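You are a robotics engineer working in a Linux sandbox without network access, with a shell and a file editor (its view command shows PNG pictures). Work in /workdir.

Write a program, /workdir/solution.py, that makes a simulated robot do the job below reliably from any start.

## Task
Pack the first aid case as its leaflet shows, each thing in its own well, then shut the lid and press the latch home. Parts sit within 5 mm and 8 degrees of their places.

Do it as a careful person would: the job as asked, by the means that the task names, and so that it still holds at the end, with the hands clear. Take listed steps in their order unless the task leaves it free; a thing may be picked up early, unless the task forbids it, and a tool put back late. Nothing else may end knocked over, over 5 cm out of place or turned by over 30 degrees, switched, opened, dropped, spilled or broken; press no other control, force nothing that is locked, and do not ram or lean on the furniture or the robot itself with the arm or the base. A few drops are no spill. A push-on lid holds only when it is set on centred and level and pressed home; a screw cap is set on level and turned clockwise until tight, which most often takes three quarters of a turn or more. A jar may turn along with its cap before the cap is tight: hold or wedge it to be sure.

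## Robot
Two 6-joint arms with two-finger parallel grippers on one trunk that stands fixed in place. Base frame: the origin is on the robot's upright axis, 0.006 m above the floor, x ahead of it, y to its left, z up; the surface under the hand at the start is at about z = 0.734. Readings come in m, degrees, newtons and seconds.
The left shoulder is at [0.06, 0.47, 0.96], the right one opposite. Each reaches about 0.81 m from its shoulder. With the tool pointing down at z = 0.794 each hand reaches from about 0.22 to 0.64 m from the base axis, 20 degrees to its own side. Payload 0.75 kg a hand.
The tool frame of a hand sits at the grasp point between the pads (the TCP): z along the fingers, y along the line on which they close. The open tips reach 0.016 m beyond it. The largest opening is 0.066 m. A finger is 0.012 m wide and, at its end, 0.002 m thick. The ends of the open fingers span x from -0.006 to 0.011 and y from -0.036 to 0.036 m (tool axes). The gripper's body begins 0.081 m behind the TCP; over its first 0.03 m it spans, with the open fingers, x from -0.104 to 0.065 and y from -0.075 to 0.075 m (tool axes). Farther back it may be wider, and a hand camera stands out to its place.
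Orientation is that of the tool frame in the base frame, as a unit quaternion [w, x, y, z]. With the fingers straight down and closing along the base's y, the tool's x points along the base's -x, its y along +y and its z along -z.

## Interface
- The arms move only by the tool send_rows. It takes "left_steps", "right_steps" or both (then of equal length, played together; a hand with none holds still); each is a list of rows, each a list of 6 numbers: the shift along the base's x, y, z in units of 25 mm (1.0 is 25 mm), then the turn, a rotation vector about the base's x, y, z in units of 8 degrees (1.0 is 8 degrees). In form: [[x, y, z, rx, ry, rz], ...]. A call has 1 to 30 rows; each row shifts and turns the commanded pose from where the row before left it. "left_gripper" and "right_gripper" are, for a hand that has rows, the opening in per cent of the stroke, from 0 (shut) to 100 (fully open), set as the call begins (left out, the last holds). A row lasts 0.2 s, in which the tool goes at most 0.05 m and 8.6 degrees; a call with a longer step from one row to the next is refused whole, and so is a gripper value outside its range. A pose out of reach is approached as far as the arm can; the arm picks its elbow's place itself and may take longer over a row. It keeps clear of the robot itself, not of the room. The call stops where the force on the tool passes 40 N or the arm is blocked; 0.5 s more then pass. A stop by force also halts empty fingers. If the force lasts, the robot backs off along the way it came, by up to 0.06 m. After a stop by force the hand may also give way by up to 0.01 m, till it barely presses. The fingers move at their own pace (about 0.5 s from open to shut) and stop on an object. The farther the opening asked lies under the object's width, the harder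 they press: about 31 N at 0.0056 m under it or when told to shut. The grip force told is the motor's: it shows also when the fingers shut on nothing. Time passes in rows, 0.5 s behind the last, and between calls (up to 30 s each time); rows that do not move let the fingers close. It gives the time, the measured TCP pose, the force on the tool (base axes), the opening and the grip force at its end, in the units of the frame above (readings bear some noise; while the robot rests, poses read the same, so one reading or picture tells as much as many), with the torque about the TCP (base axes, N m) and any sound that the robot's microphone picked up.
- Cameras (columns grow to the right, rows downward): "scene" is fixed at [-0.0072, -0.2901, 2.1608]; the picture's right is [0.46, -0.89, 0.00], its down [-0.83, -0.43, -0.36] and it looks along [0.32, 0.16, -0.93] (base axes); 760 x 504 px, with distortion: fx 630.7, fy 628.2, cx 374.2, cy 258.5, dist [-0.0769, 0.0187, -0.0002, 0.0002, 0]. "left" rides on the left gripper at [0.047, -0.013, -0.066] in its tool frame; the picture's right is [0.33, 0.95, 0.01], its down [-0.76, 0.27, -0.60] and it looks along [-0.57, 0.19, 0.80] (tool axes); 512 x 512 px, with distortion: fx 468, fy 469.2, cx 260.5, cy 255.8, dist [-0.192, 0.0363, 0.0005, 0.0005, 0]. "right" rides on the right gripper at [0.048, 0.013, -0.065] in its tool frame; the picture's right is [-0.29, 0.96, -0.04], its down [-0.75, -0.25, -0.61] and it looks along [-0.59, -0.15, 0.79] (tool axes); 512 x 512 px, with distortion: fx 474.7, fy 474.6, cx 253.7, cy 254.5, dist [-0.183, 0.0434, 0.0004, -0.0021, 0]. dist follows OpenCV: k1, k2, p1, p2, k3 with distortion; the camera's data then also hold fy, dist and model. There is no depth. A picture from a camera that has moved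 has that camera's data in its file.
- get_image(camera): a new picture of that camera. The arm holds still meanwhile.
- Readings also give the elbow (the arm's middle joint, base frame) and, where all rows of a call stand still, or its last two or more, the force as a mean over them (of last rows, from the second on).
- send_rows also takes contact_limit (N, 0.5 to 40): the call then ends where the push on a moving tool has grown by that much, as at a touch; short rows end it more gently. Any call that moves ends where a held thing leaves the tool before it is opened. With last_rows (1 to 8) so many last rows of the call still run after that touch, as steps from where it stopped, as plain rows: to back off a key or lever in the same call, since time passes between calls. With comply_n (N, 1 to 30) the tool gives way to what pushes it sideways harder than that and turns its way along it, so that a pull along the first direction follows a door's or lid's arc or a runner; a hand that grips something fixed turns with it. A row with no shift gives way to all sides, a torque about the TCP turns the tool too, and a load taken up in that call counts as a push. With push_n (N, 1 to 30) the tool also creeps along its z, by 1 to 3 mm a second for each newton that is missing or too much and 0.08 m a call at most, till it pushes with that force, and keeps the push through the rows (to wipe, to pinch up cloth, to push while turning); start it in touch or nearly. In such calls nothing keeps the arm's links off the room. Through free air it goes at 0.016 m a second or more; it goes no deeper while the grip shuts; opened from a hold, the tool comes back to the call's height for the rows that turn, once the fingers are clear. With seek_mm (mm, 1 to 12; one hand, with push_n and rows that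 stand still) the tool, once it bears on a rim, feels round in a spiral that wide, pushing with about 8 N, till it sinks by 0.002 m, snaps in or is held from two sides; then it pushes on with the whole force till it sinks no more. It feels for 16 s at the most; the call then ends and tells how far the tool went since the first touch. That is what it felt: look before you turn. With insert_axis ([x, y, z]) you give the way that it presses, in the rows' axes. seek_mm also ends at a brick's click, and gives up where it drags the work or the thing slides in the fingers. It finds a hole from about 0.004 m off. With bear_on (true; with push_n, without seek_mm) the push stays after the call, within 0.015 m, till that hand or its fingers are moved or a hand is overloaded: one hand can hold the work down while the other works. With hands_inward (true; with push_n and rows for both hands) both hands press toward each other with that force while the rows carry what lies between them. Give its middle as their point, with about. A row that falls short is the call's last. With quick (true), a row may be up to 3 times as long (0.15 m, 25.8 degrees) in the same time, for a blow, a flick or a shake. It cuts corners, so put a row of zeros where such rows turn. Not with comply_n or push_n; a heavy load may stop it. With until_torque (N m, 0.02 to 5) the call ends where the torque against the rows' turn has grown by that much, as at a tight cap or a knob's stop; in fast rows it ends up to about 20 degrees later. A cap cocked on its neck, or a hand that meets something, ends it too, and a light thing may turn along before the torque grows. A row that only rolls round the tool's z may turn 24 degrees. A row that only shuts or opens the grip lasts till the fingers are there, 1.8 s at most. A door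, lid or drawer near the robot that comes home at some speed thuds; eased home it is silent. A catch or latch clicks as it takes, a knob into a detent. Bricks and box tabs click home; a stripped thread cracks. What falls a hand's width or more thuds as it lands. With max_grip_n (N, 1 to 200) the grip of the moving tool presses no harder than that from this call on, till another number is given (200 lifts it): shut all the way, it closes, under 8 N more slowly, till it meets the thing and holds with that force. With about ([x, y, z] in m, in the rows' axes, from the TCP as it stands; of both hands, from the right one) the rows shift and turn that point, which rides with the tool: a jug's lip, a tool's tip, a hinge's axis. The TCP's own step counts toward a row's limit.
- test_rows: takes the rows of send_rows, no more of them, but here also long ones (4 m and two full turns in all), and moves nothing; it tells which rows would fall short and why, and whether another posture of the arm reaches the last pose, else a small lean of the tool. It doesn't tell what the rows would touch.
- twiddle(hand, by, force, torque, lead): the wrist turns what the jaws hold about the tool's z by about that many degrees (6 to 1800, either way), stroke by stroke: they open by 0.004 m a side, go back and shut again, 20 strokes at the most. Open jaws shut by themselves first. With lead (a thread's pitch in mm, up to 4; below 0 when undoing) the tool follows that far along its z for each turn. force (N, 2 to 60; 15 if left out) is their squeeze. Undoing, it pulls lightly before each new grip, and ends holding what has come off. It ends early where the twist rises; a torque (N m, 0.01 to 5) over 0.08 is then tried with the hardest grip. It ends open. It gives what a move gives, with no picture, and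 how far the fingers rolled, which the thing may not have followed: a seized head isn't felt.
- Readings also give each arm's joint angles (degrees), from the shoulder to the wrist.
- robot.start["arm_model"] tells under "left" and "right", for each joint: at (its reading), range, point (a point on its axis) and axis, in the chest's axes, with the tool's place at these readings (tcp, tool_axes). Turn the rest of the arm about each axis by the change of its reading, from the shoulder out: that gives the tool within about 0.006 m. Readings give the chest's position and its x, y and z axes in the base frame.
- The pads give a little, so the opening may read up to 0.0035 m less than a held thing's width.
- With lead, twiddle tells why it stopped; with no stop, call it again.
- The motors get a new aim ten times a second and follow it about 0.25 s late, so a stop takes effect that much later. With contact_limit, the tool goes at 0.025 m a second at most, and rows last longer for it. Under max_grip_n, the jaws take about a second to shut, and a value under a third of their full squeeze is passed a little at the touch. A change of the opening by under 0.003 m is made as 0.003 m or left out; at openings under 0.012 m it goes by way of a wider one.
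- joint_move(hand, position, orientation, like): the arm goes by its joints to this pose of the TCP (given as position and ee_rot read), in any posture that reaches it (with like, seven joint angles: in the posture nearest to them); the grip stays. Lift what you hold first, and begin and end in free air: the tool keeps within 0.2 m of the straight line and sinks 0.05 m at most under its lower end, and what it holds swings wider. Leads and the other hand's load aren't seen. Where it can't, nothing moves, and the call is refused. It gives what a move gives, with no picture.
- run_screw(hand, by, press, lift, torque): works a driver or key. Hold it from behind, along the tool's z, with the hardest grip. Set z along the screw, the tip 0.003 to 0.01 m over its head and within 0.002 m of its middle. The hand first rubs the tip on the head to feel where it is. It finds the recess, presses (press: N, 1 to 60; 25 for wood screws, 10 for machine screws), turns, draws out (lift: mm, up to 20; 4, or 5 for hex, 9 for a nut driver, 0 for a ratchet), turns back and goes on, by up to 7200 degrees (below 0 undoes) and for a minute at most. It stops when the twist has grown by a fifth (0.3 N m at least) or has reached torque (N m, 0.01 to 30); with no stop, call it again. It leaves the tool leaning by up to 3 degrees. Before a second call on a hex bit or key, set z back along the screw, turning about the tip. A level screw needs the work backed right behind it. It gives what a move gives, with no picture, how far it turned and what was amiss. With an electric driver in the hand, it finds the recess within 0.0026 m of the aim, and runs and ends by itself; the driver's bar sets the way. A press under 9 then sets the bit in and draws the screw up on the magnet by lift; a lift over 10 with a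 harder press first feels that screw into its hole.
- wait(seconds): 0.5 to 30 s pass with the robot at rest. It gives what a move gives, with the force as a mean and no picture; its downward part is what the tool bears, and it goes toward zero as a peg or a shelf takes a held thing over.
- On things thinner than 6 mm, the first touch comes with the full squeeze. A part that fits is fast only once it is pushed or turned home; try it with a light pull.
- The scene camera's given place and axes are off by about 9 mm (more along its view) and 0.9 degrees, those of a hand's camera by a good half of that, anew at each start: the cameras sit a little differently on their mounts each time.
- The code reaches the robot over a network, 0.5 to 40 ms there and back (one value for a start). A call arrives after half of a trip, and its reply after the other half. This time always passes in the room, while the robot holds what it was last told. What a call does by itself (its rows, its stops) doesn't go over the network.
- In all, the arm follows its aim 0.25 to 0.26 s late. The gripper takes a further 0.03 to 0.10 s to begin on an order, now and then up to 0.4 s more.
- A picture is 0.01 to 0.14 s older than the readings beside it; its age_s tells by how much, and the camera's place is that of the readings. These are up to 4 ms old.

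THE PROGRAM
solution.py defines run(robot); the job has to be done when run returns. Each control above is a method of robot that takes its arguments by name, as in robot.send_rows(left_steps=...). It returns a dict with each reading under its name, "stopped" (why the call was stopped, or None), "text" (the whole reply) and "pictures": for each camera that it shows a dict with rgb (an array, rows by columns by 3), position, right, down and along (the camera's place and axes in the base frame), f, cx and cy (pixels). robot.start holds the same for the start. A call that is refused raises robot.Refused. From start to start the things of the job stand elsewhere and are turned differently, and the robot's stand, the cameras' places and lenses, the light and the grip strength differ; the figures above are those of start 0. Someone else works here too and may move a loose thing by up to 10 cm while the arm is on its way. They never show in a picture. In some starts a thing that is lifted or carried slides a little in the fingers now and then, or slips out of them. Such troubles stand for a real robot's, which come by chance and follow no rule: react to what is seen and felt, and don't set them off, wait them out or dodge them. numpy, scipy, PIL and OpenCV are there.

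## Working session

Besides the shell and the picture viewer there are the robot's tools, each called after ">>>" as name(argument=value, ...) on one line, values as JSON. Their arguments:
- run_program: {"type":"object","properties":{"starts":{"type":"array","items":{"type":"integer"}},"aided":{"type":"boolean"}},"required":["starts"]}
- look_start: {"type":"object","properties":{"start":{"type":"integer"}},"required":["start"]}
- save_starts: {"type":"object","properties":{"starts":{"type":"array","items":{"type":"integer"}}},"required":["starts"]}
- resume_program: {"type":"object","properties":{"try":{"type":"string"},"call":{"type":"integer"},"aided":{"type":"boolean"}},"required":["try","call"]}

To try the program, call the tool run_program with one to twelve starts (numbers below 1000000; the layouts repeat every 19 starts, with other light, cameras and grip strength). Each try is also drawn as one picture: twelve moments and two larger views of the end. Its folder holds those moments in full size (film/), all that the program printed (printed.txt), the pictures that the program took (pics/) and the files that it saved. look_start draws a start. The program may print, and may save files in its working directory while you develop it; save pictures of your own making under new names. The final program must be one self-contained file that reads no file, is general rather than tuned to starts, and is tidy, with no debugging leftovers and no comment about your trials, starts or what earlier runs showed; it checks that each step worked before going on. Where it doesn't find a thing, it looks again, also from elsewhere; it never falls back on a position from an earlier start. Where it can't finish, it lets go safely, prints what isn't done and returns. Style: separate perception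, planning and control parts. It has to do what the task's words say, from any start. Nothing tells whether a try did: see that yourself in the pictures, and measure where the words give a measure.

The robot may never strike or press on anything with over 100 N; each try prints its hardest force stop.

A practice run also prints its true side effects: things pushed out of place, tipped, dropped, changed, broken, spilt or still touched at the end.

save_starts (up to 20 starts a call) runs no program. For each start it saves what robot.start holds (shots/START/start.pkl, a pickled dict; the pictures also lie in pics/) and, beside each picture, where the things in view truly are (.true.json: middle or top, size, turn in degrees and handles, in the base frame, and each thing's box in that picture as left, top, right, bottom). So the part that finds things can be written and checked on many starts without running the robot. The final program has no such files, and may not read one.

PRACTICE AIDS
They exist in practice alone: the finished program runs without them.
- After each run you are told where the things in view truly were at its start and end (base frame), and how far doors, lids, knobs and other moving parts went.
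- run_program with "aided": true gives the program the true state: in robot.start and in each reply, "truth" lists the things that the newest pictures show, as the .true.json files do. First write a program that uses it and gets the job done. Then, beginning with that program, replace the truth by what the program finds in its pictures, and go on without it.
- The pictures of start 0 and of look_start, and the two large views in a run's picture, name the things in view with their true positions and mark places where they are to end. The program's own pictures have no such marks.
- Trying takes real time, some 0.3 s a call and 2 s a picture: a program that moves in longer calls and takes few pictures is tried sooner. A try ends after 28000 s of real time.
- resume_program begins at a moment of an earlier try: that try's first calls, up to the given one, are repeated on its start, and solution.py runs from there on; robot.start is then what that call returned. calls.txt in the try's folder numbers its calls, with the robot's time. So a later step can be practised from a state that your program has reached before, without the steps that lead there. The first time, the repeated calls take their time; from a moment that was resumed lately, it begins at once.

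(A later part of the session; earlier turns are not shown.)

```bash
cd /workdir; ls; wc -l src/* dev/*
```

```text
dev
pics
runs
shots
solution.py
src
start0
tmp
tools_survey.py
     84 src/00_geometry.py
    174 src/10_shape.py
     89 src/15_robot.py
    210 src/20_things.py
    208 src/30_edges.py
    253 src/35_world.py
    319 src/40_find.py
    212 src/50_plan.py
    279 src/55_tasks.py
     94 src/60_control.py
    301 src/70_job.py
      0 dev/__pycache__
     17 dev/armfit.py
     46 dev/ba.py
     31 dev/base0.py
     37 dev/data.py
     33 dev/exp_common.py
     78 dev/harness.py
     51 dev/kin0.py
      8 dev/lib.py
     60 dev/rec.py
      9 dev/t_find.py
   2593 total
```

```bash
cd /workdir; cat src/00_geometry.py src/10_shape.py src/15_robot.py
```

```text
"""Packs the first aid case as its leaflet shows, shuts the lid and presses the latch home.

The file has five parts: geometry, models of the robot and the things, perception, planning and
control. Lengths are in metres and angles in radians, except in the models' tables (millimetres).
"""
import itertools
from contextlib import contextmanager
from dataclasses import dataclass, field

import cv2
import numpy as np
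from scipy.spatial.transform import Rotation

# ==================================================================================================
# Geometry
# ==================================================================================================

MM = 0.001
DEG = np.pi / 180
X, Y, Z = np.eye(3)


def unit(v):
    return v / np.maximum(np.linalg.norm(v, axis=-1, keepdims=True), 1e-12)


def wrap(angle, period=2 * np.pi):
    return (angle + period / 2) % period - period / 2


def shift(x=0.0, y=0.0, z=0.0):
    """Translation as 4 x 4 matrices; like all helpers here it works on batches too."""
    v = np.stack(np.broadcast_arrays(x, y, z), -1)
    pose = np.zeros(v.shape[:-1] + (4, 4)) + np.eye(4)
    pose[..., :3, 3] = v
    return pose


def turn(axis, angle):
    """Rotation about coordinate axis number `axis`."""
    i, j = (axis + 1) % 3, (axis + 2) % 3
    pose = np.zeros(np.shape(angle) + (4, 4)) + np.eye(4)
    pose[..., i, i] = pose[..., j, j] = np.cos(angle)
    pose[..., j, i] = np.sin(angle)
    pose[..., i, j] = -pose[..., j, i]
    return pose


def inverse(pose):
    result = np.zeros_like(pose) + np.eye(4)
    result[..., :3, :3] = np.swapaxes(pose[..., :3, :3], -1, -2)
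    result[..., :3, 3:] = -result[..., :3, :3] @ pose[..., :3, 3:]
    return result


def to_pose(step):
    """Pose from six numbers: a translation and a rotation vector."""
    step = np.asarray(step, float)
    pose = shift(*np.moveaxis(step[..., :3], -1, 0))
    rotation = Rotation.from_rotvec(step[..., 3:].reshape(-1, 3).copy()).as_matrix()
    pose[..., :3, :3] = rotation.reshape(step.shape[:-1] + (3, 3))
    return pose


def to_step(pose):
    vector = Rotation.from_matrix(pose[..., :3, :3].reshape(-1, 3, 3).copy()).as_rotvec()
    return np.concatenate([pose[..., :3, 3], vector.reshape(pose.shape[:-2] + (3,))], -1)


def carry(pose, points):
    """Points (n, 3) taken through one pose or a batch of poses."""
    return points @ np.swapaxes(pose[..., :3, :3], -1, -2) + pose[..., None, :3, 3]


def scaled(pose, factor):
    result = pose.copy()
    result[..., :3, 3] *= np.asarray(factor)[..., None]
    return result


def heading(vector):
    return np.arctan2(vector[..., 1], vector[..., 0])


# ==================================================================================================
# Models
# ==================================================================================================

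WALL = 2.45
TABLE, WHITE, GREY, LILAC = (159, 176, 159), (240, 240, 240), (205, 205, 205), (218, 216, 230)
BEIGE, YELLOW, PURPLE, BLUE = (220, 194, 150), (222, 195, 50), (134, 91, 175), (112, 164, 205)
BROWN, RED, GREEN, PAPER = (165, 100, 40), (215, 70, 55), (45, 150, 85), (232, 226, 212)
BLACK = (40, 40, 40)


class Shape:
    """A coloured solid made of upright boxes and of profiles turned about upright axes.

    Boxes, bands and edges serve the cameras; the coarser blocks serve to keep clear of it.
    """

    def __init__(self, spacing=3.0):
        self.spacing = spacing
        self.boxes = np.zeros((0, 9))  # low corner, high corner, colour
        self.bands = np.zeros((0, 9))  # axis x, y, then r0, z0, r1, z1, colour
        self.edges = np.zeros((0, 6))  # point, tangent
        self.blocks = np.zeros((0, 8))  # middle, half size, radius of the corners, wall if hollow

    def block(self, xs, ys, zs, wall=0.0, radius=0.0):
        extent = np.array([xs, ys, zs], float)
        row = np.r_[extent.mean(1), np.ptp(extent, axis=1) / 2, radius, wall] * MM
        self.blocks = np.vstack([self.blocks, row])
        return self

    def post(self, x, y, r, zs, wall=0.0):
        return self.block((x - r, x + r), (y - r, y + r), zs, wall, r)

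    def line(self, a, b):
        a, b = np.array(a, float), np.array(b, float)
        count = int(np.linalg.norm(b - a) / self.spacing)
        points = a + (b - a) * (np.arange(count)[:, None] + 0.5) / max(count, 1)
        self.edges = np.vstack([self.edges, np.c_[points * MM, np.tile(unit(b - a), (count, 1))]])

    def outline(self, xs, ys, z, cut=0.0):
        for k in (0, 1):
            self.line((xs[0] + cut, ys[k], z), (xs[1] - cut, ys[k], z))
            self.line((xs[k], ys[0] + cut, z), (xs[k], ys[1] - cut, z))

    def circle(self, x, y, r, z):
        a = np.linspace(0, 2 * np.pi, int(2 * np.pi * r / self.spacing), endpoint=False)
        points = np.c_[x + r * np.cos(a), y + r * np.sin(a), z + 0 * a] * MM
        self.edges = np.vstack([self.edges, np.c_[points, -np.sin(a), np.cos(a), 0 * a]])

    def faces(self, xs, ys, zs, colour):
        self.boxes = np.vstack([self.boxes, np.r_[np.array([xs, ys, zs]).T.ravel() * MM, colour]])

    def frame(self, xs, ys, zs):
        for z in zs:
            self.outline(xs, ys, z)
        for x, y in itertools.product(xs, ys):
            self.line((x, y, zs[0]), (x, y, zs[1]))

    def box(self, xs, ys, zs, colour):
        self.faces(xs, ys, zs, colour)
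        self.frame(xs, ys, zs)
        return self.block(xs, ys, zs)

    def walls(self, xs, ys, zs, wall, colour):
        self.faces((xs[0], xs[0] + wall), ys, zs, colour)
        self.faces((xs[1] - wall, xs[1]), ys, zs, colour)
        self.faces(xs, (ys[0], ys[0] + wall), zs, colour)
        self.faces(xs, (ys[1] - wall, ys[1]), zs, colour)
        return self.block(xs, ys, zs, wall)

    def tub(self, x, y, height, floor, colour):
        """An open box with thin walls; its corners are rounded, so only its rim gives edges."""
        self.faces((-x, x), (-y, y), (0, floor), colour)
        self.outline((-x, x), (-y, y), height, 8)
        self.outline((WALL - x, x - WALL), (WALL - y, y - WALL), height, 6)
        return self.walls((-x, x), (-y, y), (0, height), WALL, colour).block((-x, x), (-y, y), (0, floor))

    def lathe(self, profile, x=0.0, y=0.0):
        """Profile rows: radius, height, colour of the band that ends there, is it a sharp edge."""
        for (r0, z0, *_), (r1, z1, colour, _) in zip(profile, profile[1:]):
            band = np.r_[np.array([x, y, r0, z0, r1, z1]) * MM, colour]
            self.bands = np.vstack([self.bands, band])
        for r, z, _, sharp in profile:
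            if sharp:
                self.circle(x, y, r, z)
        return self

    def finish(self):
        x, y, r0, z0, r1, z1 = self.bands[:, :6].T
        r = np.maximum(r0, r1)
        corners = np.vstack([self.boxes[:, :3], self.boxes[:, 3:6], np.c_[x - r, y - r, z0],
                             np.c_[x + r, y + r, z1]])
        self.middle, self.half = (corners.max(0) + corners.min(0)) / 2, np.ptp(corners, axis=0) / 2
        self.reach = np.linalg.norm(self.half)
        outlines = [self.edges_from(9 * turn(2, a)[:3, 0])[len(self.edges):] for a in np.arange(4) * np.pi / 4]
        self.skin = np.random.default_rng(0).permutation(np.vstack([self.edges] + outlines)[:, :3])
        return self

    def edges_from(self, eye):
        """The sharp edges and the outlines of the round parts, as seen from `eye`."""
        found = [self.edges]
        for x, y, r0, z0, r1, z1 in self.bands[:, :6]:
            count = int(round(np.hypot(r1 - r0, z1 - z0) / (self.spacing * MM)))
            if z1 - z0 < MM or count == 0:
                continue
            slope = (r1 - r0) / (z1 - z0)
            cosine = (r0 + slope * (eye[2] - z0)) / max(np.hypot(eye[0] - x, eye[1] - y), 1e-9)
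            if abs(cosine) >= 1:
                continue
            for a in heading(eye - [x, y, 0]) + np.array([-1, 1]) * np.arccos(cosine):
                ends = np.array([[x + r * np.cos(a), y + r * np.sin(a), z]
                                 for r, z in ((r0, z0), (r1, z1))])
                points = ends[0] + (ends[1] - ends[0]) * (np.arange(count)[:, None] + 0.5) / count
                found.append(np.c_[points, np.tile(unit(ends[1] - ends[0]), (count, 1))])
        return np.vstack(found)

    def cast(self, eye, rays):
        """First hit of each ray: its parameter (inf for a miss), the normal and the colour."""
        depth, normal, colour = np.full(len(rays), np.inf), np.zeros_like(rays), np.zeros_like(rays)
        for table, hits in ((self.boxes, self._cast_boxes), (self.bands, self._cast_bands)):
            if len(table) and len(rays):
                t, n, c = hits(eye, rays)
                first = t < depth
                depth[first], normal[first], colour[first] = t[first], n[first], c[first]
        return depth, normal, colour

    def _cast_boxes(self, eye, rays):
        slowness = 1 / np.where(np.abs(rays) < 1e-9, 1e-9, rays).T[:, :, None]
        low = (self.boxes[:, :3] - eye).T[:, None, :] * slowness
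        high = (self.boxes[:, 3:6] - eye).T[:, None, :] * slowness
        entry = np.minimum(low, high)
        t = entry.max(0)
        t[(t > np.maximum(low, high).min(0)) | (t < 0)] = np.inf
        every, first = np.arange(len(rays)), t.argmin(1)
        normal = -np.sign(rays) * np.eye(3)[entry[:, every, first].argmax(0)]
        return t[every, first], normal, self.boxes[first, 6:]

    def _cast_bands(self, eye, rays):
        x, y, r0, z0, r1, z1 = self.bands[:, :6].T
        dx, dy, dz = rays.T[:, :, None]
        ex, ey, ez = eye[0] - x, eye[1] - y, eye[2] - z0
        rise, flare = z1 - z0, r1 - r0
        reach = r0 * rise + flare * ez
        a = rise ** 2 * (dx * dx + dy * dy) - (flare * dz) ** 2
        b = rise ** 2 * (ex * dx + ey * dy) - reach * flare * dz
        c = rise ** 2 * (ex * ex + ey * ey) - reach ** 2
        a = np.where(np.abs(a) < 1e-18, 1e-18, a)
        square = np.where(rise == 0, 0, b * b - a * c)
        root = np.sqrt(np.maximum(square, 0))
        best = np.full(a.shape, np.inf)
        for t in ((-b - root) / a, (-b + root) / a):
            radius = np.sqrt((ex + t * dx) ** 2 + (ey + t * dy) ** 2)
            part = np.where(rise == 0, (radius - r0) / np.where(flare == 0, 1, flare),
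                            (ez + t * dz) / np.where(rise == 0, 1, rise))
            best = np.where((square >= 0) & (t > 0) & (t < best) & (part >= 0) & (part <= 1), t, best)
        first = best.argmin(1)
        t = best[np.arange(len(rays)), first]
        hit = eye + np.minimum(t, 9)[:, None] * rays
        outward = unit(hit[:, :2] - self.bands[first, :2])
        return t, unit(np.c_[outward * rise[first, None], -flare[first]]), self.bands[first, 6:]


def block_distance(points, size):
    """Signed distance of points, taken from a block's middle, to the block of that size."""
    x, y, z = (np.abs(points[..., k]) - size[..., k] for k in range(3))
    radius, wall = size[..., 3], size[..., 4]

    def corner(a, b):
        return np.sqrt(np.maximum(a, 0) ** 2 + np.maximum(b, 0) ** 2) + np.minimum(np.maximum(a, b), 0)

    flat = corner(x + radius, y + radius) - radius
    return corner(np.where(wall > 0, np.maximum(flat, -flat - wall), flat), z)


HANDS = ("left", "right")
SHOULDER = {"left": np.array([0.06, 0.47, 0.96]), "right": np.array([0.06, -0.47, 0.96])}
MIRROR = {"left": np.array([-1, 1, 1, -1, 1, -1]), "right": np.ones(6)}
ELBOW, FOREARM, WRIST = (0.05955, 0.0, 0.3), 0.3, 0.1998
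LOWEST = np.array([-100, -70, 28, -160, 14, -171]) * DEG
HIGHEST = np.array([100, 68, 165, 160, 122, 171]) * DEG
AXES = (2, 1, 1, 2, 1, 2)
MASSES = ((1, 0.80, (0.012, 0, 0.207)), (2, 0.79, (0, 0, 0.106)), (3, 0.32, (0, 0, -0.049)),
          (4, 0.41, (0.01, 0, 0.047)), (5, 0.72, (-0.01, 0, -0.1)))  # link, kg, centre
STROKE = 0.066
PAD = np.array([2.5, 0, 6]) * MM  # the middle of the pads in the tool frame
DOWN = np.diag([-1.0, 1, -1, 1])
# Cross-sections of a finger: tool z, half its width, its inner and outer face from the pad.
FINGER = np.array([(-72, 20, 6, 28), (-52, 20, 6, 28), (-45, 29, 5, 28), (-35, 23, 4, 25),
                   (-20, 17, 3, 18), (0, 10, 1, 8), (16, 5, 0, 2)])
PALM = (Shape().block((-21, 21), (-75, 75), (-97, -72)).block((-31, 31), (-75, 75), (-104, -90))
        .block((-32, 32), (-36, 36), (-215, -97)).block((-106, -25), (-22, 22), (-135, -96))
        .block((25, 66), (-28, 28), (-115, -88)))
LIMBS = {1: Shape().block((-45, 100), (-60, 60), (0, 345)), 2: Shape().block((-42, 42), (-48, 48), (-40, 330))}


def link_frames(hand, q):
    """The frames of the six links at joint angles q; the last one is the tool's."""
    before = (SHOULDER[hand], (0, 0, 0), ELBOW, (0, 0, FOREARM), (0, 0, 0), (0, 0, WRIST))
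    frames = [np.eye(4)]
    for joint, (offset, axis) in enumerate(zip(before, AXES)):
        frames.append(frames[-1] @ shift(*offset) @ turn(axis, q[..., joint]))
    return np.stack(frames[1:], -3)


def tool_pose(hand, q):
    return link_frames(hand, q)[..., 5, :, :]


def solve_joints(hand, pose):
    """Joint angles, elbow up, for tool poses; out of reach the elbow comes out straight."""
    wrist = pose[..., :3, 3] - WRIST * pose[..., :3, 2] - SHOULDER[hand]
    upper, crank = np.linalg.norm(ELBOW), np.arctan2(ELBOW[0], ELBOW[2])
    span = np.linalg.norm(wrist, axis=-1)
    rise = np.arccos(np.clip((upper ** 2 + span ** 2 - FOREARM ** 2) / (2 * upper * span), -1, 1))
    bend = np.arccos(np.clip((span ** 2 - upper ** 2 - FOREARM ** 2) / (2 * upper * FOREARM), -1, 1))
    waist, lean = heading(wrist), np.arccos(wrist[..., 2] / span) - rise
    rest = turn(1, -lean - bend) @ turn(2, -waist) @ pose
    return np.stack([waist, lean - crank, bend + crank, heading(rest[..., :3, 2]),
                     np.arccos(np.clip(rest[..., 2, 2], -1, 1)),
                     np.arctan2(rest[..., 2, 1], -rest[..., 2, 0])], -1)


def weight_torques(hand, q):
    frames, torques = link_frames(hand, q), np.zeros(q.shape)
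    for link, mass, centre in MASSES:
        place = carry(frames[..., link, :, :], np.array([centre]))[..., 0, :]
        for joint in range(link + 1):
            moment = np.cross(place - frames[..., joint, :3, 3], -9.81 * mass * Z)
            torques[..., joint] += (moment * frames[..., joint, :3, AXES[joint]]).sum(-1)
    return torques


def finger_points(side, opening, heights):
    """Points (height, 5, 3) along the four long edges and the back of a finger."""
    half, inner, outer = (np.interp(heights, FINGER[:, 0], FINGER[:, k]) * MM for k in (1, 2, 3))
    rows = [np.c_[PAD[0] + k * half, side * (opening / 2 + face), np.asarray(heights) * MM]
            for k, face in ((-1, inner), (1, inner), (-1, outer), (0, outer), (1, outer))]
    return np.stack(rows, 1)


def hand_shape(opening, scale):
    """The gripper as the cameras see it, in the units of things of that scale."""
    shape, heights = Shape(), np.r_[-72, -52:17:4]
    for side in (-1, 1):
        for section, below in zip(finger_points(side, opening, heights[1:]) / MM, heights):
            low, high = np.r_[section.min(0)[:2], below], section.max(0)
            shape.faces(*np.c_[low, high] / scale, BLACK)
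    for block in PALM.blocks / MM / scale:
        shape.faces(*np.c_[block[:3] - block[3:6], block[:3] + block[3:6]], BLACK)
    return shape.finish()


def spheres_in(shape, radius):
    """Rows of centre and radius that fill the blocks of a shape."""
    rows = []
    for block in shape.blocks:
        inner = np.maximum(block[3:6] - 0.75 * radius, 0)
        grid = [middle + np.linspace(-half, half, int(np.ceil(half / (0.75 * radius))) + 1)
                for middle, half in zip(block[:3], inner)]
        rows += [(*centre, radius) for centre in itertools.product(*grid)]
    return np.array(rows)
```

```bash
cd /workdir; cat src/20_things.py src/30_edges.py
```

```text
@dataclass
class Grasps:
    """Tool poses in a thing's frame, with the width gripped and how poor a hold each gives."""
    poses: np.ndarray
    widths: np.ndarray
    costs: np.ndarray

    @classmethod
    def around(cls, shape, contacts, tilts, backs=(0,)):
        """From contacts (frame with y across the jaws, width, cost), tilted about that y.

        With `backs` the contact comes that much nearer to the fingertips than the pads' middle.
        """
        rows = [(frame @ turn(1, tilt * DEG) @ DOWN @ shift(*-PAD - back * MM * Z), width * MM, cost + 0.08 * back)
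                for frame, width, cost in contacts for tilt in tilts for back in backs]
        poses, widths, costs = (np.array(column) for column in zip(*rows))
        points = carry(inverse(poses), shape.edges[::3, :3])
        behind = points[..., 2] < np.where(points[..., 0] > 0.03, -0.05, -0.064)
        clear = ~np.any(behind & (points[..., 0] < 0.07) & (points[..., 0] > -0.03), 1)
        for number in np.flatnonzero(clear):
            tips = [finger_points(side, widths[number] + 8 * MM, np.arange(-24, 17, 4)) for side in (-1, 1)]
            tips = carry(poses[number], np.reshape(tips, (-1, 3)))
            clear[number] = block_distance(tips[:, None] - shape.blocks[:, :3], shape.blocks[:, 3:]).min() > 3 * MM
        return cls(poses[clear], widths[clear], costs[clear])


@dataclass(eq=False)
class Kind:
    name: str
    shape: Shape
    rests: list = field(default_factory=lambda: [np.eye(4)])  # on a level top, the usual one first
    symmetry: np.ndarray = field(default_factory=lambda: np.eye(4)[None])
    grasps: Grasps = None
    squeeze: float = 20.0
    round: bool = False


def carton(name, size, colour):
    x, y, z = np.array(size) / 2
    shape = Shape(2.0).box((-x, x), (-y, y), (-z, z), colour).finish()
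    contacts = []
    for facing, width, length in ((turn(2, np.pi / 2), 2 * x, y), (np.eye(4), 2 * y, x)):
        for along in np.linspace(10 - length, length - 10, 1 + 2 * int(length / 18)) if width < 55 else ():
            for depth, cost in ((2, 1.0), (7, 0.3), (14, 0.0)):
                contacts.append((facing @ shift(along * MM, 0, (z - depth) * MM), width,
                                 cost + (along / 40) ** 2 + (width > 48)))
    rests = [shift(z=z * MM), shift(z=x * MM) @ turn(1, np.pi / 2), shift(z=y * MM) @ turn(0, np.pi / 2)]
    return Kind(name, shape, rests, turn(2, np.array([0, np.pi])),
                Grasps.around(shape, contacts, np.arange(-70, 71, 5)), squeeze=8.0)


def cylinder(name, profile, posts, holds, backs=(0,), lies=False, either_end=False):
    """A round thing; `posts` enclose it, `holds` are heights to grip at, with width and cost."""
    shape = Shape(2.0).lathe(profile)
    for radius, heights in posts:
        shape.post(0, 0, radius, heights)
    shape.finish()
    rests = [shift(z=shape.half[2]), shift(z=(posts[0][0] - 1.2 * lies) * MM) @ turn(1, np.pi / 2)]
    symmetry = turn(2, np.arange(0, 360, 10) * DEG)
    if either_end:
        symmetry = np.concatenate([symmetry, DOWN @ symmetry])
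    contacts = [(shift(z=height * MM), width, cost) for height, width, cost in holds]
    return Kind(name, shape, rests[::-1] if lies else rests, symmetry,
                Grasps.around(shape, contacts, np.arange(-112.5, 113, 7.5), backs), round=True)


def bottle(name, colour):
    profile = [(0, -58.6, colour, 0), (21.9, -58.6, colour, 1), (22, -29.9, colour, 0), (22.5, -29.9, GREY, 1),
               (22.5, 16, GREY, 1), (22, 16, colour, 0), (22, 20, colour, 0), (18.9, 33, colour, 0),
               (12.2, 40.5, colour, 0), (12, 42, colour, 0), (14.2, 42, WHITE, 1), (14.2, 57, WHITE, 0),
               (13.1, 58.8, WHITE, 1), (0, 58.8, WHITE, 0)]
    return cylinder(name, profile, [(22.2, (-58.6, 30)), (14.2, (30, 58.6))], [(50, 28.4, 0.0), (5, 44.4, 1.0)])


def bandage(name, radius, half, holds):
    upper = [(radius + 0.8, 13.8, WHITE, 1), (radius, 13.8, BEIGE, 0), (radius, half - 2.1, BEIGE, 0),
             (radius - 2.1, half, BEIGE, 1), (0, half, BEIGE, 0)]
    profile = [(r, -z, BEIGE, sharp) for r, z, _, sharp in upper[::-1]] + upper
    return cylinder(name, profile, [(radius, (-half, half))],
                    [(height, 2 * radius, cost) for height, cost in holds], (0, 4), True, True)


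def pot():
    profile = [(0, -22.2, RED, 0), (20.5, -22.2, RED, 1), (20.5, -11.1, RED, 0), (21, -11.1, GREY, 1),
               (21, 8, GREY, 1), (21.1, 20.6, RED, 0), (19.9, 22.1, RED, 1), (0, 22.1, RED, 0)]
    return cylinder("red balm pot", profile, [(20.7, (-22.2, 22.2))], [(20, 41.4, 0.8), (15, 41.4, 0.0), (5, 41.4, 0.2)])


def reel():
    profile = [(9.3, -13.3, RED, 1), (19.2, -13.3, RED, 1), (19.2, 11.7, GREY, 0), (19.2, 13.3, RED, 1),
               (10.1, 13.3, RED, 0), (9.3, 12.3, RED, 1), (9.3, -13.3, GREY, 0)]
    return cylinder("plaster tape reel", profile, [(19.2, (-13.3, 13.3))], [(9, 38.4, 0.3), (4, 38.4, 0.0)], either_end=True)


def tray():
    shape = Shape().tub(59.6, 76.9, 27.6, 3, LILAC).box((19.1, 21.5), (-74.4, 74.4), (3, 27.6), LILAC)
    shape.box((-57.1, 19.1), (-1.2, 1.2), (3, 25.6), LILAC)
    peg = [(7.9, 3, LILAC, 1), (7.9, 17.2, LILAC, 1), (4.9, 21.1, LILAC, 1), (0, 21.1, LILAC, 0)]
    for side in (-1, 1):
        shape.box((21.5, 57.1), (35.1 * side - 1.2, 35.1 * side + 1.2), (3, 23.6), LILAC)
        shape.lathe(peg, -19.7, 37.6 * side).post(-19.7, 37.6 * side, 7.9, (3, 21.1))
    contacts = [(shift(x * MM, 0, 19 * MM), WALL, abs(x) / 15) for x in (0, -12, -24)]
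    contacts += [(shift(20.3 * MM, y * MM, 19 * MM) @ turn(2, np.pi / 2), WALL, 1.5) for y in (-18, 18)]
    contacts += [(frame @ turn(2, np.pi), width, cost) for frame, width, cost in contacts]
    return Kind("lift out tray", shape.finish(), squeeze=200.0,
                grasps=Grasps.around(shape, contacts, np.arange(-55, 56, 5)))


def case():
    shape = Shape().tub(133, 81.1, RIM, FLOOR, WHITE).box((-7.75, -5.1), (-78.7, 78.7), (FLOOR, 76.1), WHITE)
    for ys in ((-78.7, -73.9), (73.9, 78.7)):
        shape.faces((-130, -7.8), ys, (58.7, LEDGE), WHITE)
        shape.block((-130, -7.8), ys, (58.7, LEDGE)).outline((-130, -7.8), ys, LEDGE)
    wells = [(16.75, y, 20, 20, 47.7, BEIGE) for y in (-51.35, 0, 51.35)]
    wells += [(57.3, 0, 19.5, 41.7, 37.6, YELLOW), (-36.6, 32.6, 19.45, 30.3, 18.7, PURPLE),
              (-91.8, 0, 27.35, 58.9, 18.7, GREY)]
    for x, y, a, b, top, colour in wells:
        shape.walls((x - a, x + a), (y - b, y + b), (FLOOR, top), 3.2, colour)
        shape.frame((x - a, x + a), (y - b, y + b), (FLOOR, top))
        for z in (FLOOR, top - 1.6):
            shape.outline((x - a + 3.2, x + a - 3.2), (y - b + 3.2, y + b - 3.2), z)
    rings = [(103.75, 39.5, 26.3, 42.7, BLUE), (103.75, -39.5, 26.3, 42.7, BROWN), (-36.6, -34.6, 25, 18.7, RED)]
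    for x, y, r, top, colour in rings:
        profile = [(r, FLOOR, colour, 1), (r, top, colour, 1), (r - 1.5, top, colour, 0),
                   (r - 2.9, top - 2, colour, 1), (r - 2.9, FLOOR, colour, 1)]
        shape.lathe(profile, x, y).post(x, y, r, (FLOOR, top), 2.9)
    contacts = [(shift(-6.4 * MM, y * MM, 66 * MM) @ turn(2, np.pi / 2), abs(y) / 50) for y in (-40, 0, 40)]
    contacts += [(shift(x * MM, -79.9 * MM, 82 * MM), 1 + abs(x) / 80) for x in (-80, -40, 0, 40, 80)]
    contacts += [(shift(x * MM, y * MM, 82 * MM) @ turn(2, np.pi / 2), 2.0) for x in (-131.8, 131.8) for y in (-40, 0)]
    contacts = [(frame @ turn(2, flip), WALL, cost) for frame, cost in contacts for flip in (0, np.pi)]
    return Kind("first aid case", shape.finish(), [shift(z=2.5 * MM)], squeeze=200.0,
                grasps=Grasps.around(shape, contacts, np.arange(-60, 61, 10)))


FLOOR, LEDGE, RIM = 4.0, 61.6, 93.05
HINGE, LATCH_PIVOT = shift(0, 83.6 * MM, 95.5 * MM), shift(0, -169.3 * MM, 10.8 * MM)
LID = Shape().box((-133, 133), (-165, -2.5), (-2.5, 41), WHITE).block((-56, 56), (-92, -35), (41, 56)).finish()
LATCH = Shape().box((-36, 36), (-5.8, -2.5), (-38, 3), GREEN).finish()
CASE_BULK = Shape().box((-133, 133), (-88, 88), (-2, RIM), WHITE).finish()
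CASE, TRAY, POT, REEL = case(), tray(), pot(), reel()
WHITE_CARTON = carton("white dressing carton", (45.4, 108.5, 35.5), WHITE)
PURPLE_CARTON = carton("purple lozenge carton", (29.6, 51.3, 49.3), PURPLE)
YELLOW_CARTON = carton("yellow plaster carton", (29.6, 73.9, 76.9), YELLOW)
SALINE, ANTISEPTIC = bottle("small saline bottle", (150, 190, 225)), bottle("small antiseptic bottle", BROWN)
LONG_BANDAGE = bandage("long crepe bandage", 14.9, 49.3, [(39, 0.4), (32, 0.1), (22, 0.0)])
SHORT_BANDAGE = bandage("short crepe bandage", 13.9, 29.6, [(0, 0.0), (12, 0.2), (20, 0.6)])


@dataclass(eq=False)
class Seat:
    """Where a thing belongs in its holder, and the ways in which it may be let go there."""
    kind: Kind
    holder: Kind
    foot: tuple  # the middle of its underside
    depth: float  # how far its well or peg guides it
    leans: tuple = ()  # degrees that it may still lean when let go
    gaps: tuple = (0,)  # how far above the bottom it may be let go
    rest: int = 0
    facing: float = 0.0

    @property
    def pose(self):
        return shift(*np.array(self.foot) * MM) @ turn(2, self.facing) @ self.kind.rests[self.rest]

    def releases(self):
        """Poses in the holder and their costs."""
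        tips = [(0, 0)] + list(itertools.product(self.leans, np.arange(0, 360, 45 if self.kind.round else 90)))
        foot, rows = shift(*np.array(self.foot) * MM), []
        for (lean, towards), gap in itertools.product(tips, self.gaps):
            tip = turn(2, towards * DEG) @ turn(1, lean * DEG) @ turn(2, -towards * DEG)
            pose = foot @ tip @ inverse(foot) @ self.pose
            sunk = [carry(p, self.kind.shape.edges[:, :3])[:, 2].min() for p in (self.pose, pose)]
            rows.append((shift(z=gap * MM + sunk[0] - sunk[1]) @ pose, 0.2 * lean + 0.1 * gap))
        return (np.array(column) for column in zip(*rows))


# The leaflet's steps in their order; within a step the order is free.
STEPS = (
    [Seat(WHITE_CARTON, CASE, (-91.8, 0, FLOOR), 14.7, (4, 8, 12), (0, 8, 17, 26, 35)),
     Seat(PURPLE_CARTON, CASE, (-36.6, 32.6, FLOOR), 14.7, (4, 8), (0, 8, 17, 26)),
     Seat(POT, CASE, (-36.6, -34.6, FLOOR), 14.7, (4, 8), (0, 8, 17, 26))],
    [Seat(YELLOW_CARTON, CASE, (57.3, 0, FLOOR), 33.6, (3,), (2, 10, 18))],
    [Seat(LONG_BANDAGE, CASE, (16.75, y, FLOOR), 43.7, (), (2, 12, 24), rest=1) for y in (51.35, 0, -51.35)],
    [Seat(SALINE, CASE, (103.75, 39.5, FLOOR), 38.7, (), (1, 10)),
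     Seat(ANTISEPTIC, CASE, (103.75, -39.5, FLOOR), 38.7, (), (1, 10))],
    [Seat(TRAY, CASE, (-69.2, 0, LEDGE), RIM - LEDGE)],
    [Seat(SHORT_BANDAGE, TRAY, (39.3, 0, 3), 24.6, (), (0, 5, 10, 15, 20), facing=np.pi / 2),
     Seat(REEL, TRAY, (-19.7, 37.6, 3), 18.1, (), (1, 6, 12)), Seat(REEL, TRAY, (-19.7, -37.6, 3), 18.1, (), (1, 6, 12))],
)
TRAY_SEAT = STEPS[4][0]
SEATS = [seat for step in STEPS for seat in step]
DESK = np.array([0.35, 0.6])  # half the table's top


def lid_pose(angle):
    return HINGE @ turn(0, -np.asarray(angle))


def latch_pose(lid, latch):
    return lid_pose(lid) @ LATCH_PIVOT @ turn(0, -np.asarray(latch))


def leaflet_shape(width):
    """The leaflet's board; it leans back from its lower edge, which lies along y."""
    return Shape(8.0).box((0, 0.75 * width / MM), (-width / 2 / MM, width / 2 / MM), (-4, 0), PAPER).finish()


LEAFLET_LEAN = turn(1, -62 * DEG)


# ==================================================================================================
# Perception
# ==================================================================================================


def chroma(rgb):
    """Red and blue against green, as logarithms: nearly the same in light and shade."""
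    log = np.log(np.asarray(rgb, np.float32) + 15)
    return np.stack([log[..., 0] - log[..., 1], log[..., 2] - log[..., 1]], -1)


def tint_distance(seen, wanted):
    """How far a chroma lies from the wanted one, which shade and glare may have paled."""
    part = np.clip((seen * wanted).sum(-1) / ((wanted ** 2).sum(-1) + 1e-6), 0.5, 1.25)
    return np.linalg.norm(seen - part[..., None] * wanted, axis=-1)


class Picture:
    """A camera picture freed of its distortion."""

    def __init__(self, data):
        height, width = data["rgb"].shape[:2]
        margin = 24
        self.size = np.array([width, height]) + 2 * margin
        self.focal = float(data["f"])
        self.centre = np.array([data["cx"], data["cy"]]) + margin
        lens = np.array([[data["f"], 0, data["cx"]], [0, data.get("fy", data["f"]), data["cy"]], [0, 0, 1]])
        ideal = np.array([[self.focal, 0, self.centre[0]], [0, self.focal, self.centre[1]], [0, 0, 1]])
        u, v = cv2.initUndistortRectifyMap(lens, np.array(data.get("dist", np.zeros(5)), float), None,
                                           ideal, tuple(self.size), cv2.CV_32FC1)
        self.raw = cv2.remap(np.ascontiguousarray(data["rgb"]), u, v, cv2.INTER_CUBIC,
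                             borderMode=cv2.BORDER_REPLICATE)
        self.valid = (u > 1) & (u < width - 2) & (v > 1) & (v < height - 2)
        self.gain = np.ones(3, np.float32)
        self._smooth = None

    @property
    def rgb(self):
        if self._smooth is None:
            self._smooth = cv2.GaussianBlur(self.raw.astype(np.float32), (0, 0), 0.6)
        return self._smooth

    def project(self, points):
        return points[..., :2] / np.maximum(points[..., 2:], 1e-4) * self.focal + self.centre

    def rays(self, pixels):
        flat = (pixels - self.centre) / self.focal
        return np.concatenate([flat, np.ones_like(flat[..., :1])], -1)

    def shows(self, pixels):
        index = np.clip(np.round(pixels), 0, self.size - 1).astype(int)
        inside = np.all((pixels > 0) & (pixels < self.size - 1), -1)
        return inside & self.valid[index[..., 1], index[..., 0]]

    def fingers(self, mount, opening, margin):
        """Where the fingers come in the picture, widened by `margin` pixels."""
        mask = np.zeros(self.valid.shape, np.uint8)
        for side in (-1, 1):
            points = carry(inverse(mount), finger_points(side, opening, np.arange(16, -60, -4)).reshape(-1, 3))
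            outline = cv2.convexHull(self.project(points[points[:, 2] > 0.012]).astype(np.int32))
            cv2.fillConvexPoly(mask, outline, 1)
            cv2.polylines(mask, [outline], True, 1, 2 * margin)
        return mask > 0

    def hide_fingers(self, mount, opening):
        dark = (self.rgb.max(-1) < 62) & (np.ptp(self.rgb, axis=-1) < 14) & self.fingers(mount, opening, 30)
        dark = cv2.morphologyEx(dark.astype(np.uint8), cv2.MORPH_OPEN, np.ones((5, 5)))
        self.valid &= cv2.dilate(dark, np.ones((9, 9))) == 0

    def colours(self, pixels):
        return self.gain * cv2.remap(self.rgb, pixels.astype(np.float32), None, cv2.INTER_LINEAR,
                                     borderMode=cv2.BORDER_REPLICATE)


def trace(solids, rays, up):
    """Depth, shaded colour and owner of what each ray meets among (shape, pose in the camera)."""
    depth, owner = np.full(len(rays), np.inf), np.full(len(rays), -1)
    colour = np.tile(np.array(TABLE, float), (len(rays), 1))
    directions = unit(rays)
    for number, (shape, pose) in enumerate(solids):
        middle = pose[:3, :3] @ shape.middle + pose[:3, 3]
        near = np.flatnonzero(middle @ middle - (directions @ middle) ** 2 < shape.reach ** 2)
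        t, normal, paint = shape.cast(inverse(pose)[:3, 3], rays[near] @ pose[:3, :3])
        first = t < depth[near]
        light = 0.45 + 0.55 * np.clip(normal[first] @ (up @ pose[:3, :3]), 0, 1)
        depth[near[first]], owner[near[first]] = t[first], number
        colour[near[first]] = paint[first] * light[:, None]
    return depth, colour, owner


class EdgeMatch:
    """The visible edges of one shape, each with the picture's edges that it might belong to.

    A step is a small motion of the shape in its own frame; `spread` is a square root of the
    covariance that is believed for it.
    """

    CANDIDATES = 8

    def __init__(self, picture, shape, pose, others, up, spread, most):
        edges = shape.edges_from(inverse(pose)[:3, 3])
        points = carry(pose, edges[:, :3])
        keep = np.flatnonzero((points[:, 2] > 0.015) & picture.shows(picture.project(points)))
        keep = thin_out(keep, 3 * most)
        solids = [(shape, pose)] + others
        depth = trace(solids, points[keep] / points[keep, 2:], up)[0]
        keep = thin_out(keep[depth > points[keep, 2] - 1.5 * MM], most)
        self.count = len(keep)
        if self.count < 8:
            return
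        local, points, tangent = edges[keep, :3], points[keep], edges[keep, 3:] @ pose[:3, :3].T
        self.index, self.pixels = keep, picture.project(points)
        along = unit(picture.project(points + 1e-4 * tangent) - self.pixels)
        self.normals = np.c_[-along[:, 1], along[:, 0]]
        self.zoom = picture.focal / points[:, 2]
        slope = np.c_[self.normals, -(self.normals * points[:, :2]).sum(1) / points[:, 2]]
        slope = self.zoom[:, None] * slope @ pose[:3, :3]
        self.jacobian = np.c_[slope, np.cross(local, slope)]
        self.doubt = np.sqrt(np.mean(np.sum((self.jacobian @ spread) ** 2, 1)))
        self.range = int(np.clip(3.5 * self.doubt + 5, 7, 110))
        sides = [trace(solids, picture.rays(self.pixels + k * 1.2 * self.normals), up) for k in (-1, 1)]
        self._search(picture, along, sides)

    def _search(self, picture, along, sides):
        offsets = np.arange(-self.range - 2, self.range + 3)
        track = self.pixels[:, None] + offsets[:, None] * self.normals[:, None]
        strips = [picture.colours(track + k * 2.0 * along[:, None]) for k in (-1, 0, 1)]
        strip = sum(strips) / 3
        across = np.linalg.norm(strip[:, 2:] - strip[:, :-2], axis=-1)
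        lengthwise = np.linalg.norm(strips[2] - strips[0], axis=-1)[:, 2:-2] / 2
        before, peak, after = across[:, :-2], across[:, 1:-1], across[:, 2:]
        seen = strip[:, :-4], strip[:, 4:]
        contrast = peak / (3 + 0.02 * (seen[0] + seen[1]).mean(-1))
        quality = (peak > before) * (peak >= after) * picture.shows(track[:, 2:-2])
        quality = quality * contrast ** 2 / (contrast ** 2 + 1) * peak ** 2 / (peak ** 2 + 6 * lengthwise ** 2 + 1)
        for colour, (_, wanted, owner) in zip(seen, sides):
            tint = chroma(wanted)[:, None]
            miss = tint_distance(chroma(colour), tint) / (0.14 + 0.2 * np.linalg.norm(tint, axis=-1))
            floor = np.where(owner == 0, 0.15, 0.6)[:, None]
            quality = quality * (floor + (1 - floor) * np.exp(-0.5 * miss ** 2))
        step = np.log((sides[1][1] + 15) / (sides[0][1] + 15))
        agreement = (unit(np.log((seen[1] + 15) / (seen[0] + 15))) * unit(step)[:, None]).sum(-1)
        trust = np.clip(np.linalg.norm(step, axis=-1), 0, np.where((sides[0][2] == 0) & (sides[1][2] == 0), 0.9, 0.6))
        quality = quality * (1 - trust[:, None] * np.clip(0.8 - agreement, 0, 1))
        place = offsets[2:-2] + np.clip(0.5 * (after - before) / (2 * peak - before - after + 1e-6), -0.5, 0.5)
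        best = np.argsort(-quality, 1)[:, :self.CANDIDATES]
        self.place, self.quality = np.take_along_axis(place, best, 1), np.take_along_axis(quality, best, 1)

    def _support(self, moved, width):
        return self.quality * np.exp(-0.5 * ((self.place - moved[..., None]) / width) ** 2)

    def explore(self, mean, spread, random):
        """The step that fits best, by a random search that narrows down from the belief."""
        effect, start = self.jacobian @ spread, self.jacobian @ mean
        grid = np.arange(-self.range - 3, self.range + 3.01, 0.5)
        rows = np.arange(self.count) * len(grid)
        guesses = random.normal(size=(2500 if self.doubt > 6 else 600, 6)) * 1.2
        width, jitter = max(1.2, 0.22 * self.doubt), 0.35
        inner = np.linalg.cholesky(np.linalg.inv(effect.T @ effect / self.count / max(self.doubt / 2, 1) ** 2 + np.eye(6)))
        for _ in range(7):
            table = self._support(np.tile(grid[:, None], self.count), width).max(-1).T
            table[:, [0, -1]] = 0
            cell = np.clip(np.round((guesses @ effect.T + start - grid[0]) * 2), 0, len(grid) - 1)
            score = table.ravel()[cell.astype(int) + rows].mean(1) - 0.002 * (guesses ** 2).sum(1)
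            elite = guesses[np.argsort(-score)[:25]]
            guesses = np.vstack([elite, np.repeat(elite, 16, 0) + jitter * random.normal(size=(400, 6)) @ inner.T])
            width, jitter = max(1.2, 0.68 * width), 0.72 * jitter
        return mean + spread @ elite[0]

    def refine(self, step, mean, spread):
        """Least squares from `step` on; leaves the measurement in `normal`, `pull` and `score`."""
        noise = np.hypot(0.6, 0.2 * MM * self.zoom)
        for widen in (3.0, 3.0, 2.2, 2.2, 1.6, 1.6, 1.6):
            support = self._support(self.jacobian @ step, widen * noise[:, None])
            self.target = self.place[np.arange(self.count), support.argmax(1)]
            self.weight = support.max(1)
            weighted = self.jacobian.T * self.weight / noise ** 2 * min(1.0, 70 / self.count)
            self.normal, self.pull = weighted @ self.jacobian, weighted @ self.target
            step = mean + spread @ np.linalg.solve(spread.T @ self.normal @ spread + np.eye(6),
                                                   spread.T @ (self.pull - self.normal @ mean))
        self.score = self.weight.mean()
        return step


def thin_out(items, most):
    return items[np.linspace(0, len(items) - 1, most).astype(int)] if len(items) > most else items


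def fit_pose(picture, shape, believed, spread, others, up):
    """Fits a shape to a picture; gives None where too little of it is in view."""
    random, pose = np.random.default_rng(0), believed
    for stage in range(4):
        mean = to_step(inverse(pose) @ believed)
        narrow = (1.0, 0.25, 0.0, 0.0)[stage]
        match = EdgeMatch(picture, shape, pose, others, up, spread * narrow, 250 if narrow else 600)
        if match.count < 8:
            return None
        step = np.zeros(6)
        if match.doubt > 1.0:
            step = match.explore(mean * (stage == 0), spread * narrow, random)
        step = match.refine(step, mean, spread)
        if stage < 3:
            pose = pose @ to_pose(step)
    match.about, match.pose = pose, pose @ to_pose(step)
    match.surprise = np.linalg.norm(np.linalg.solve(spread, step - mean))
    return match
```

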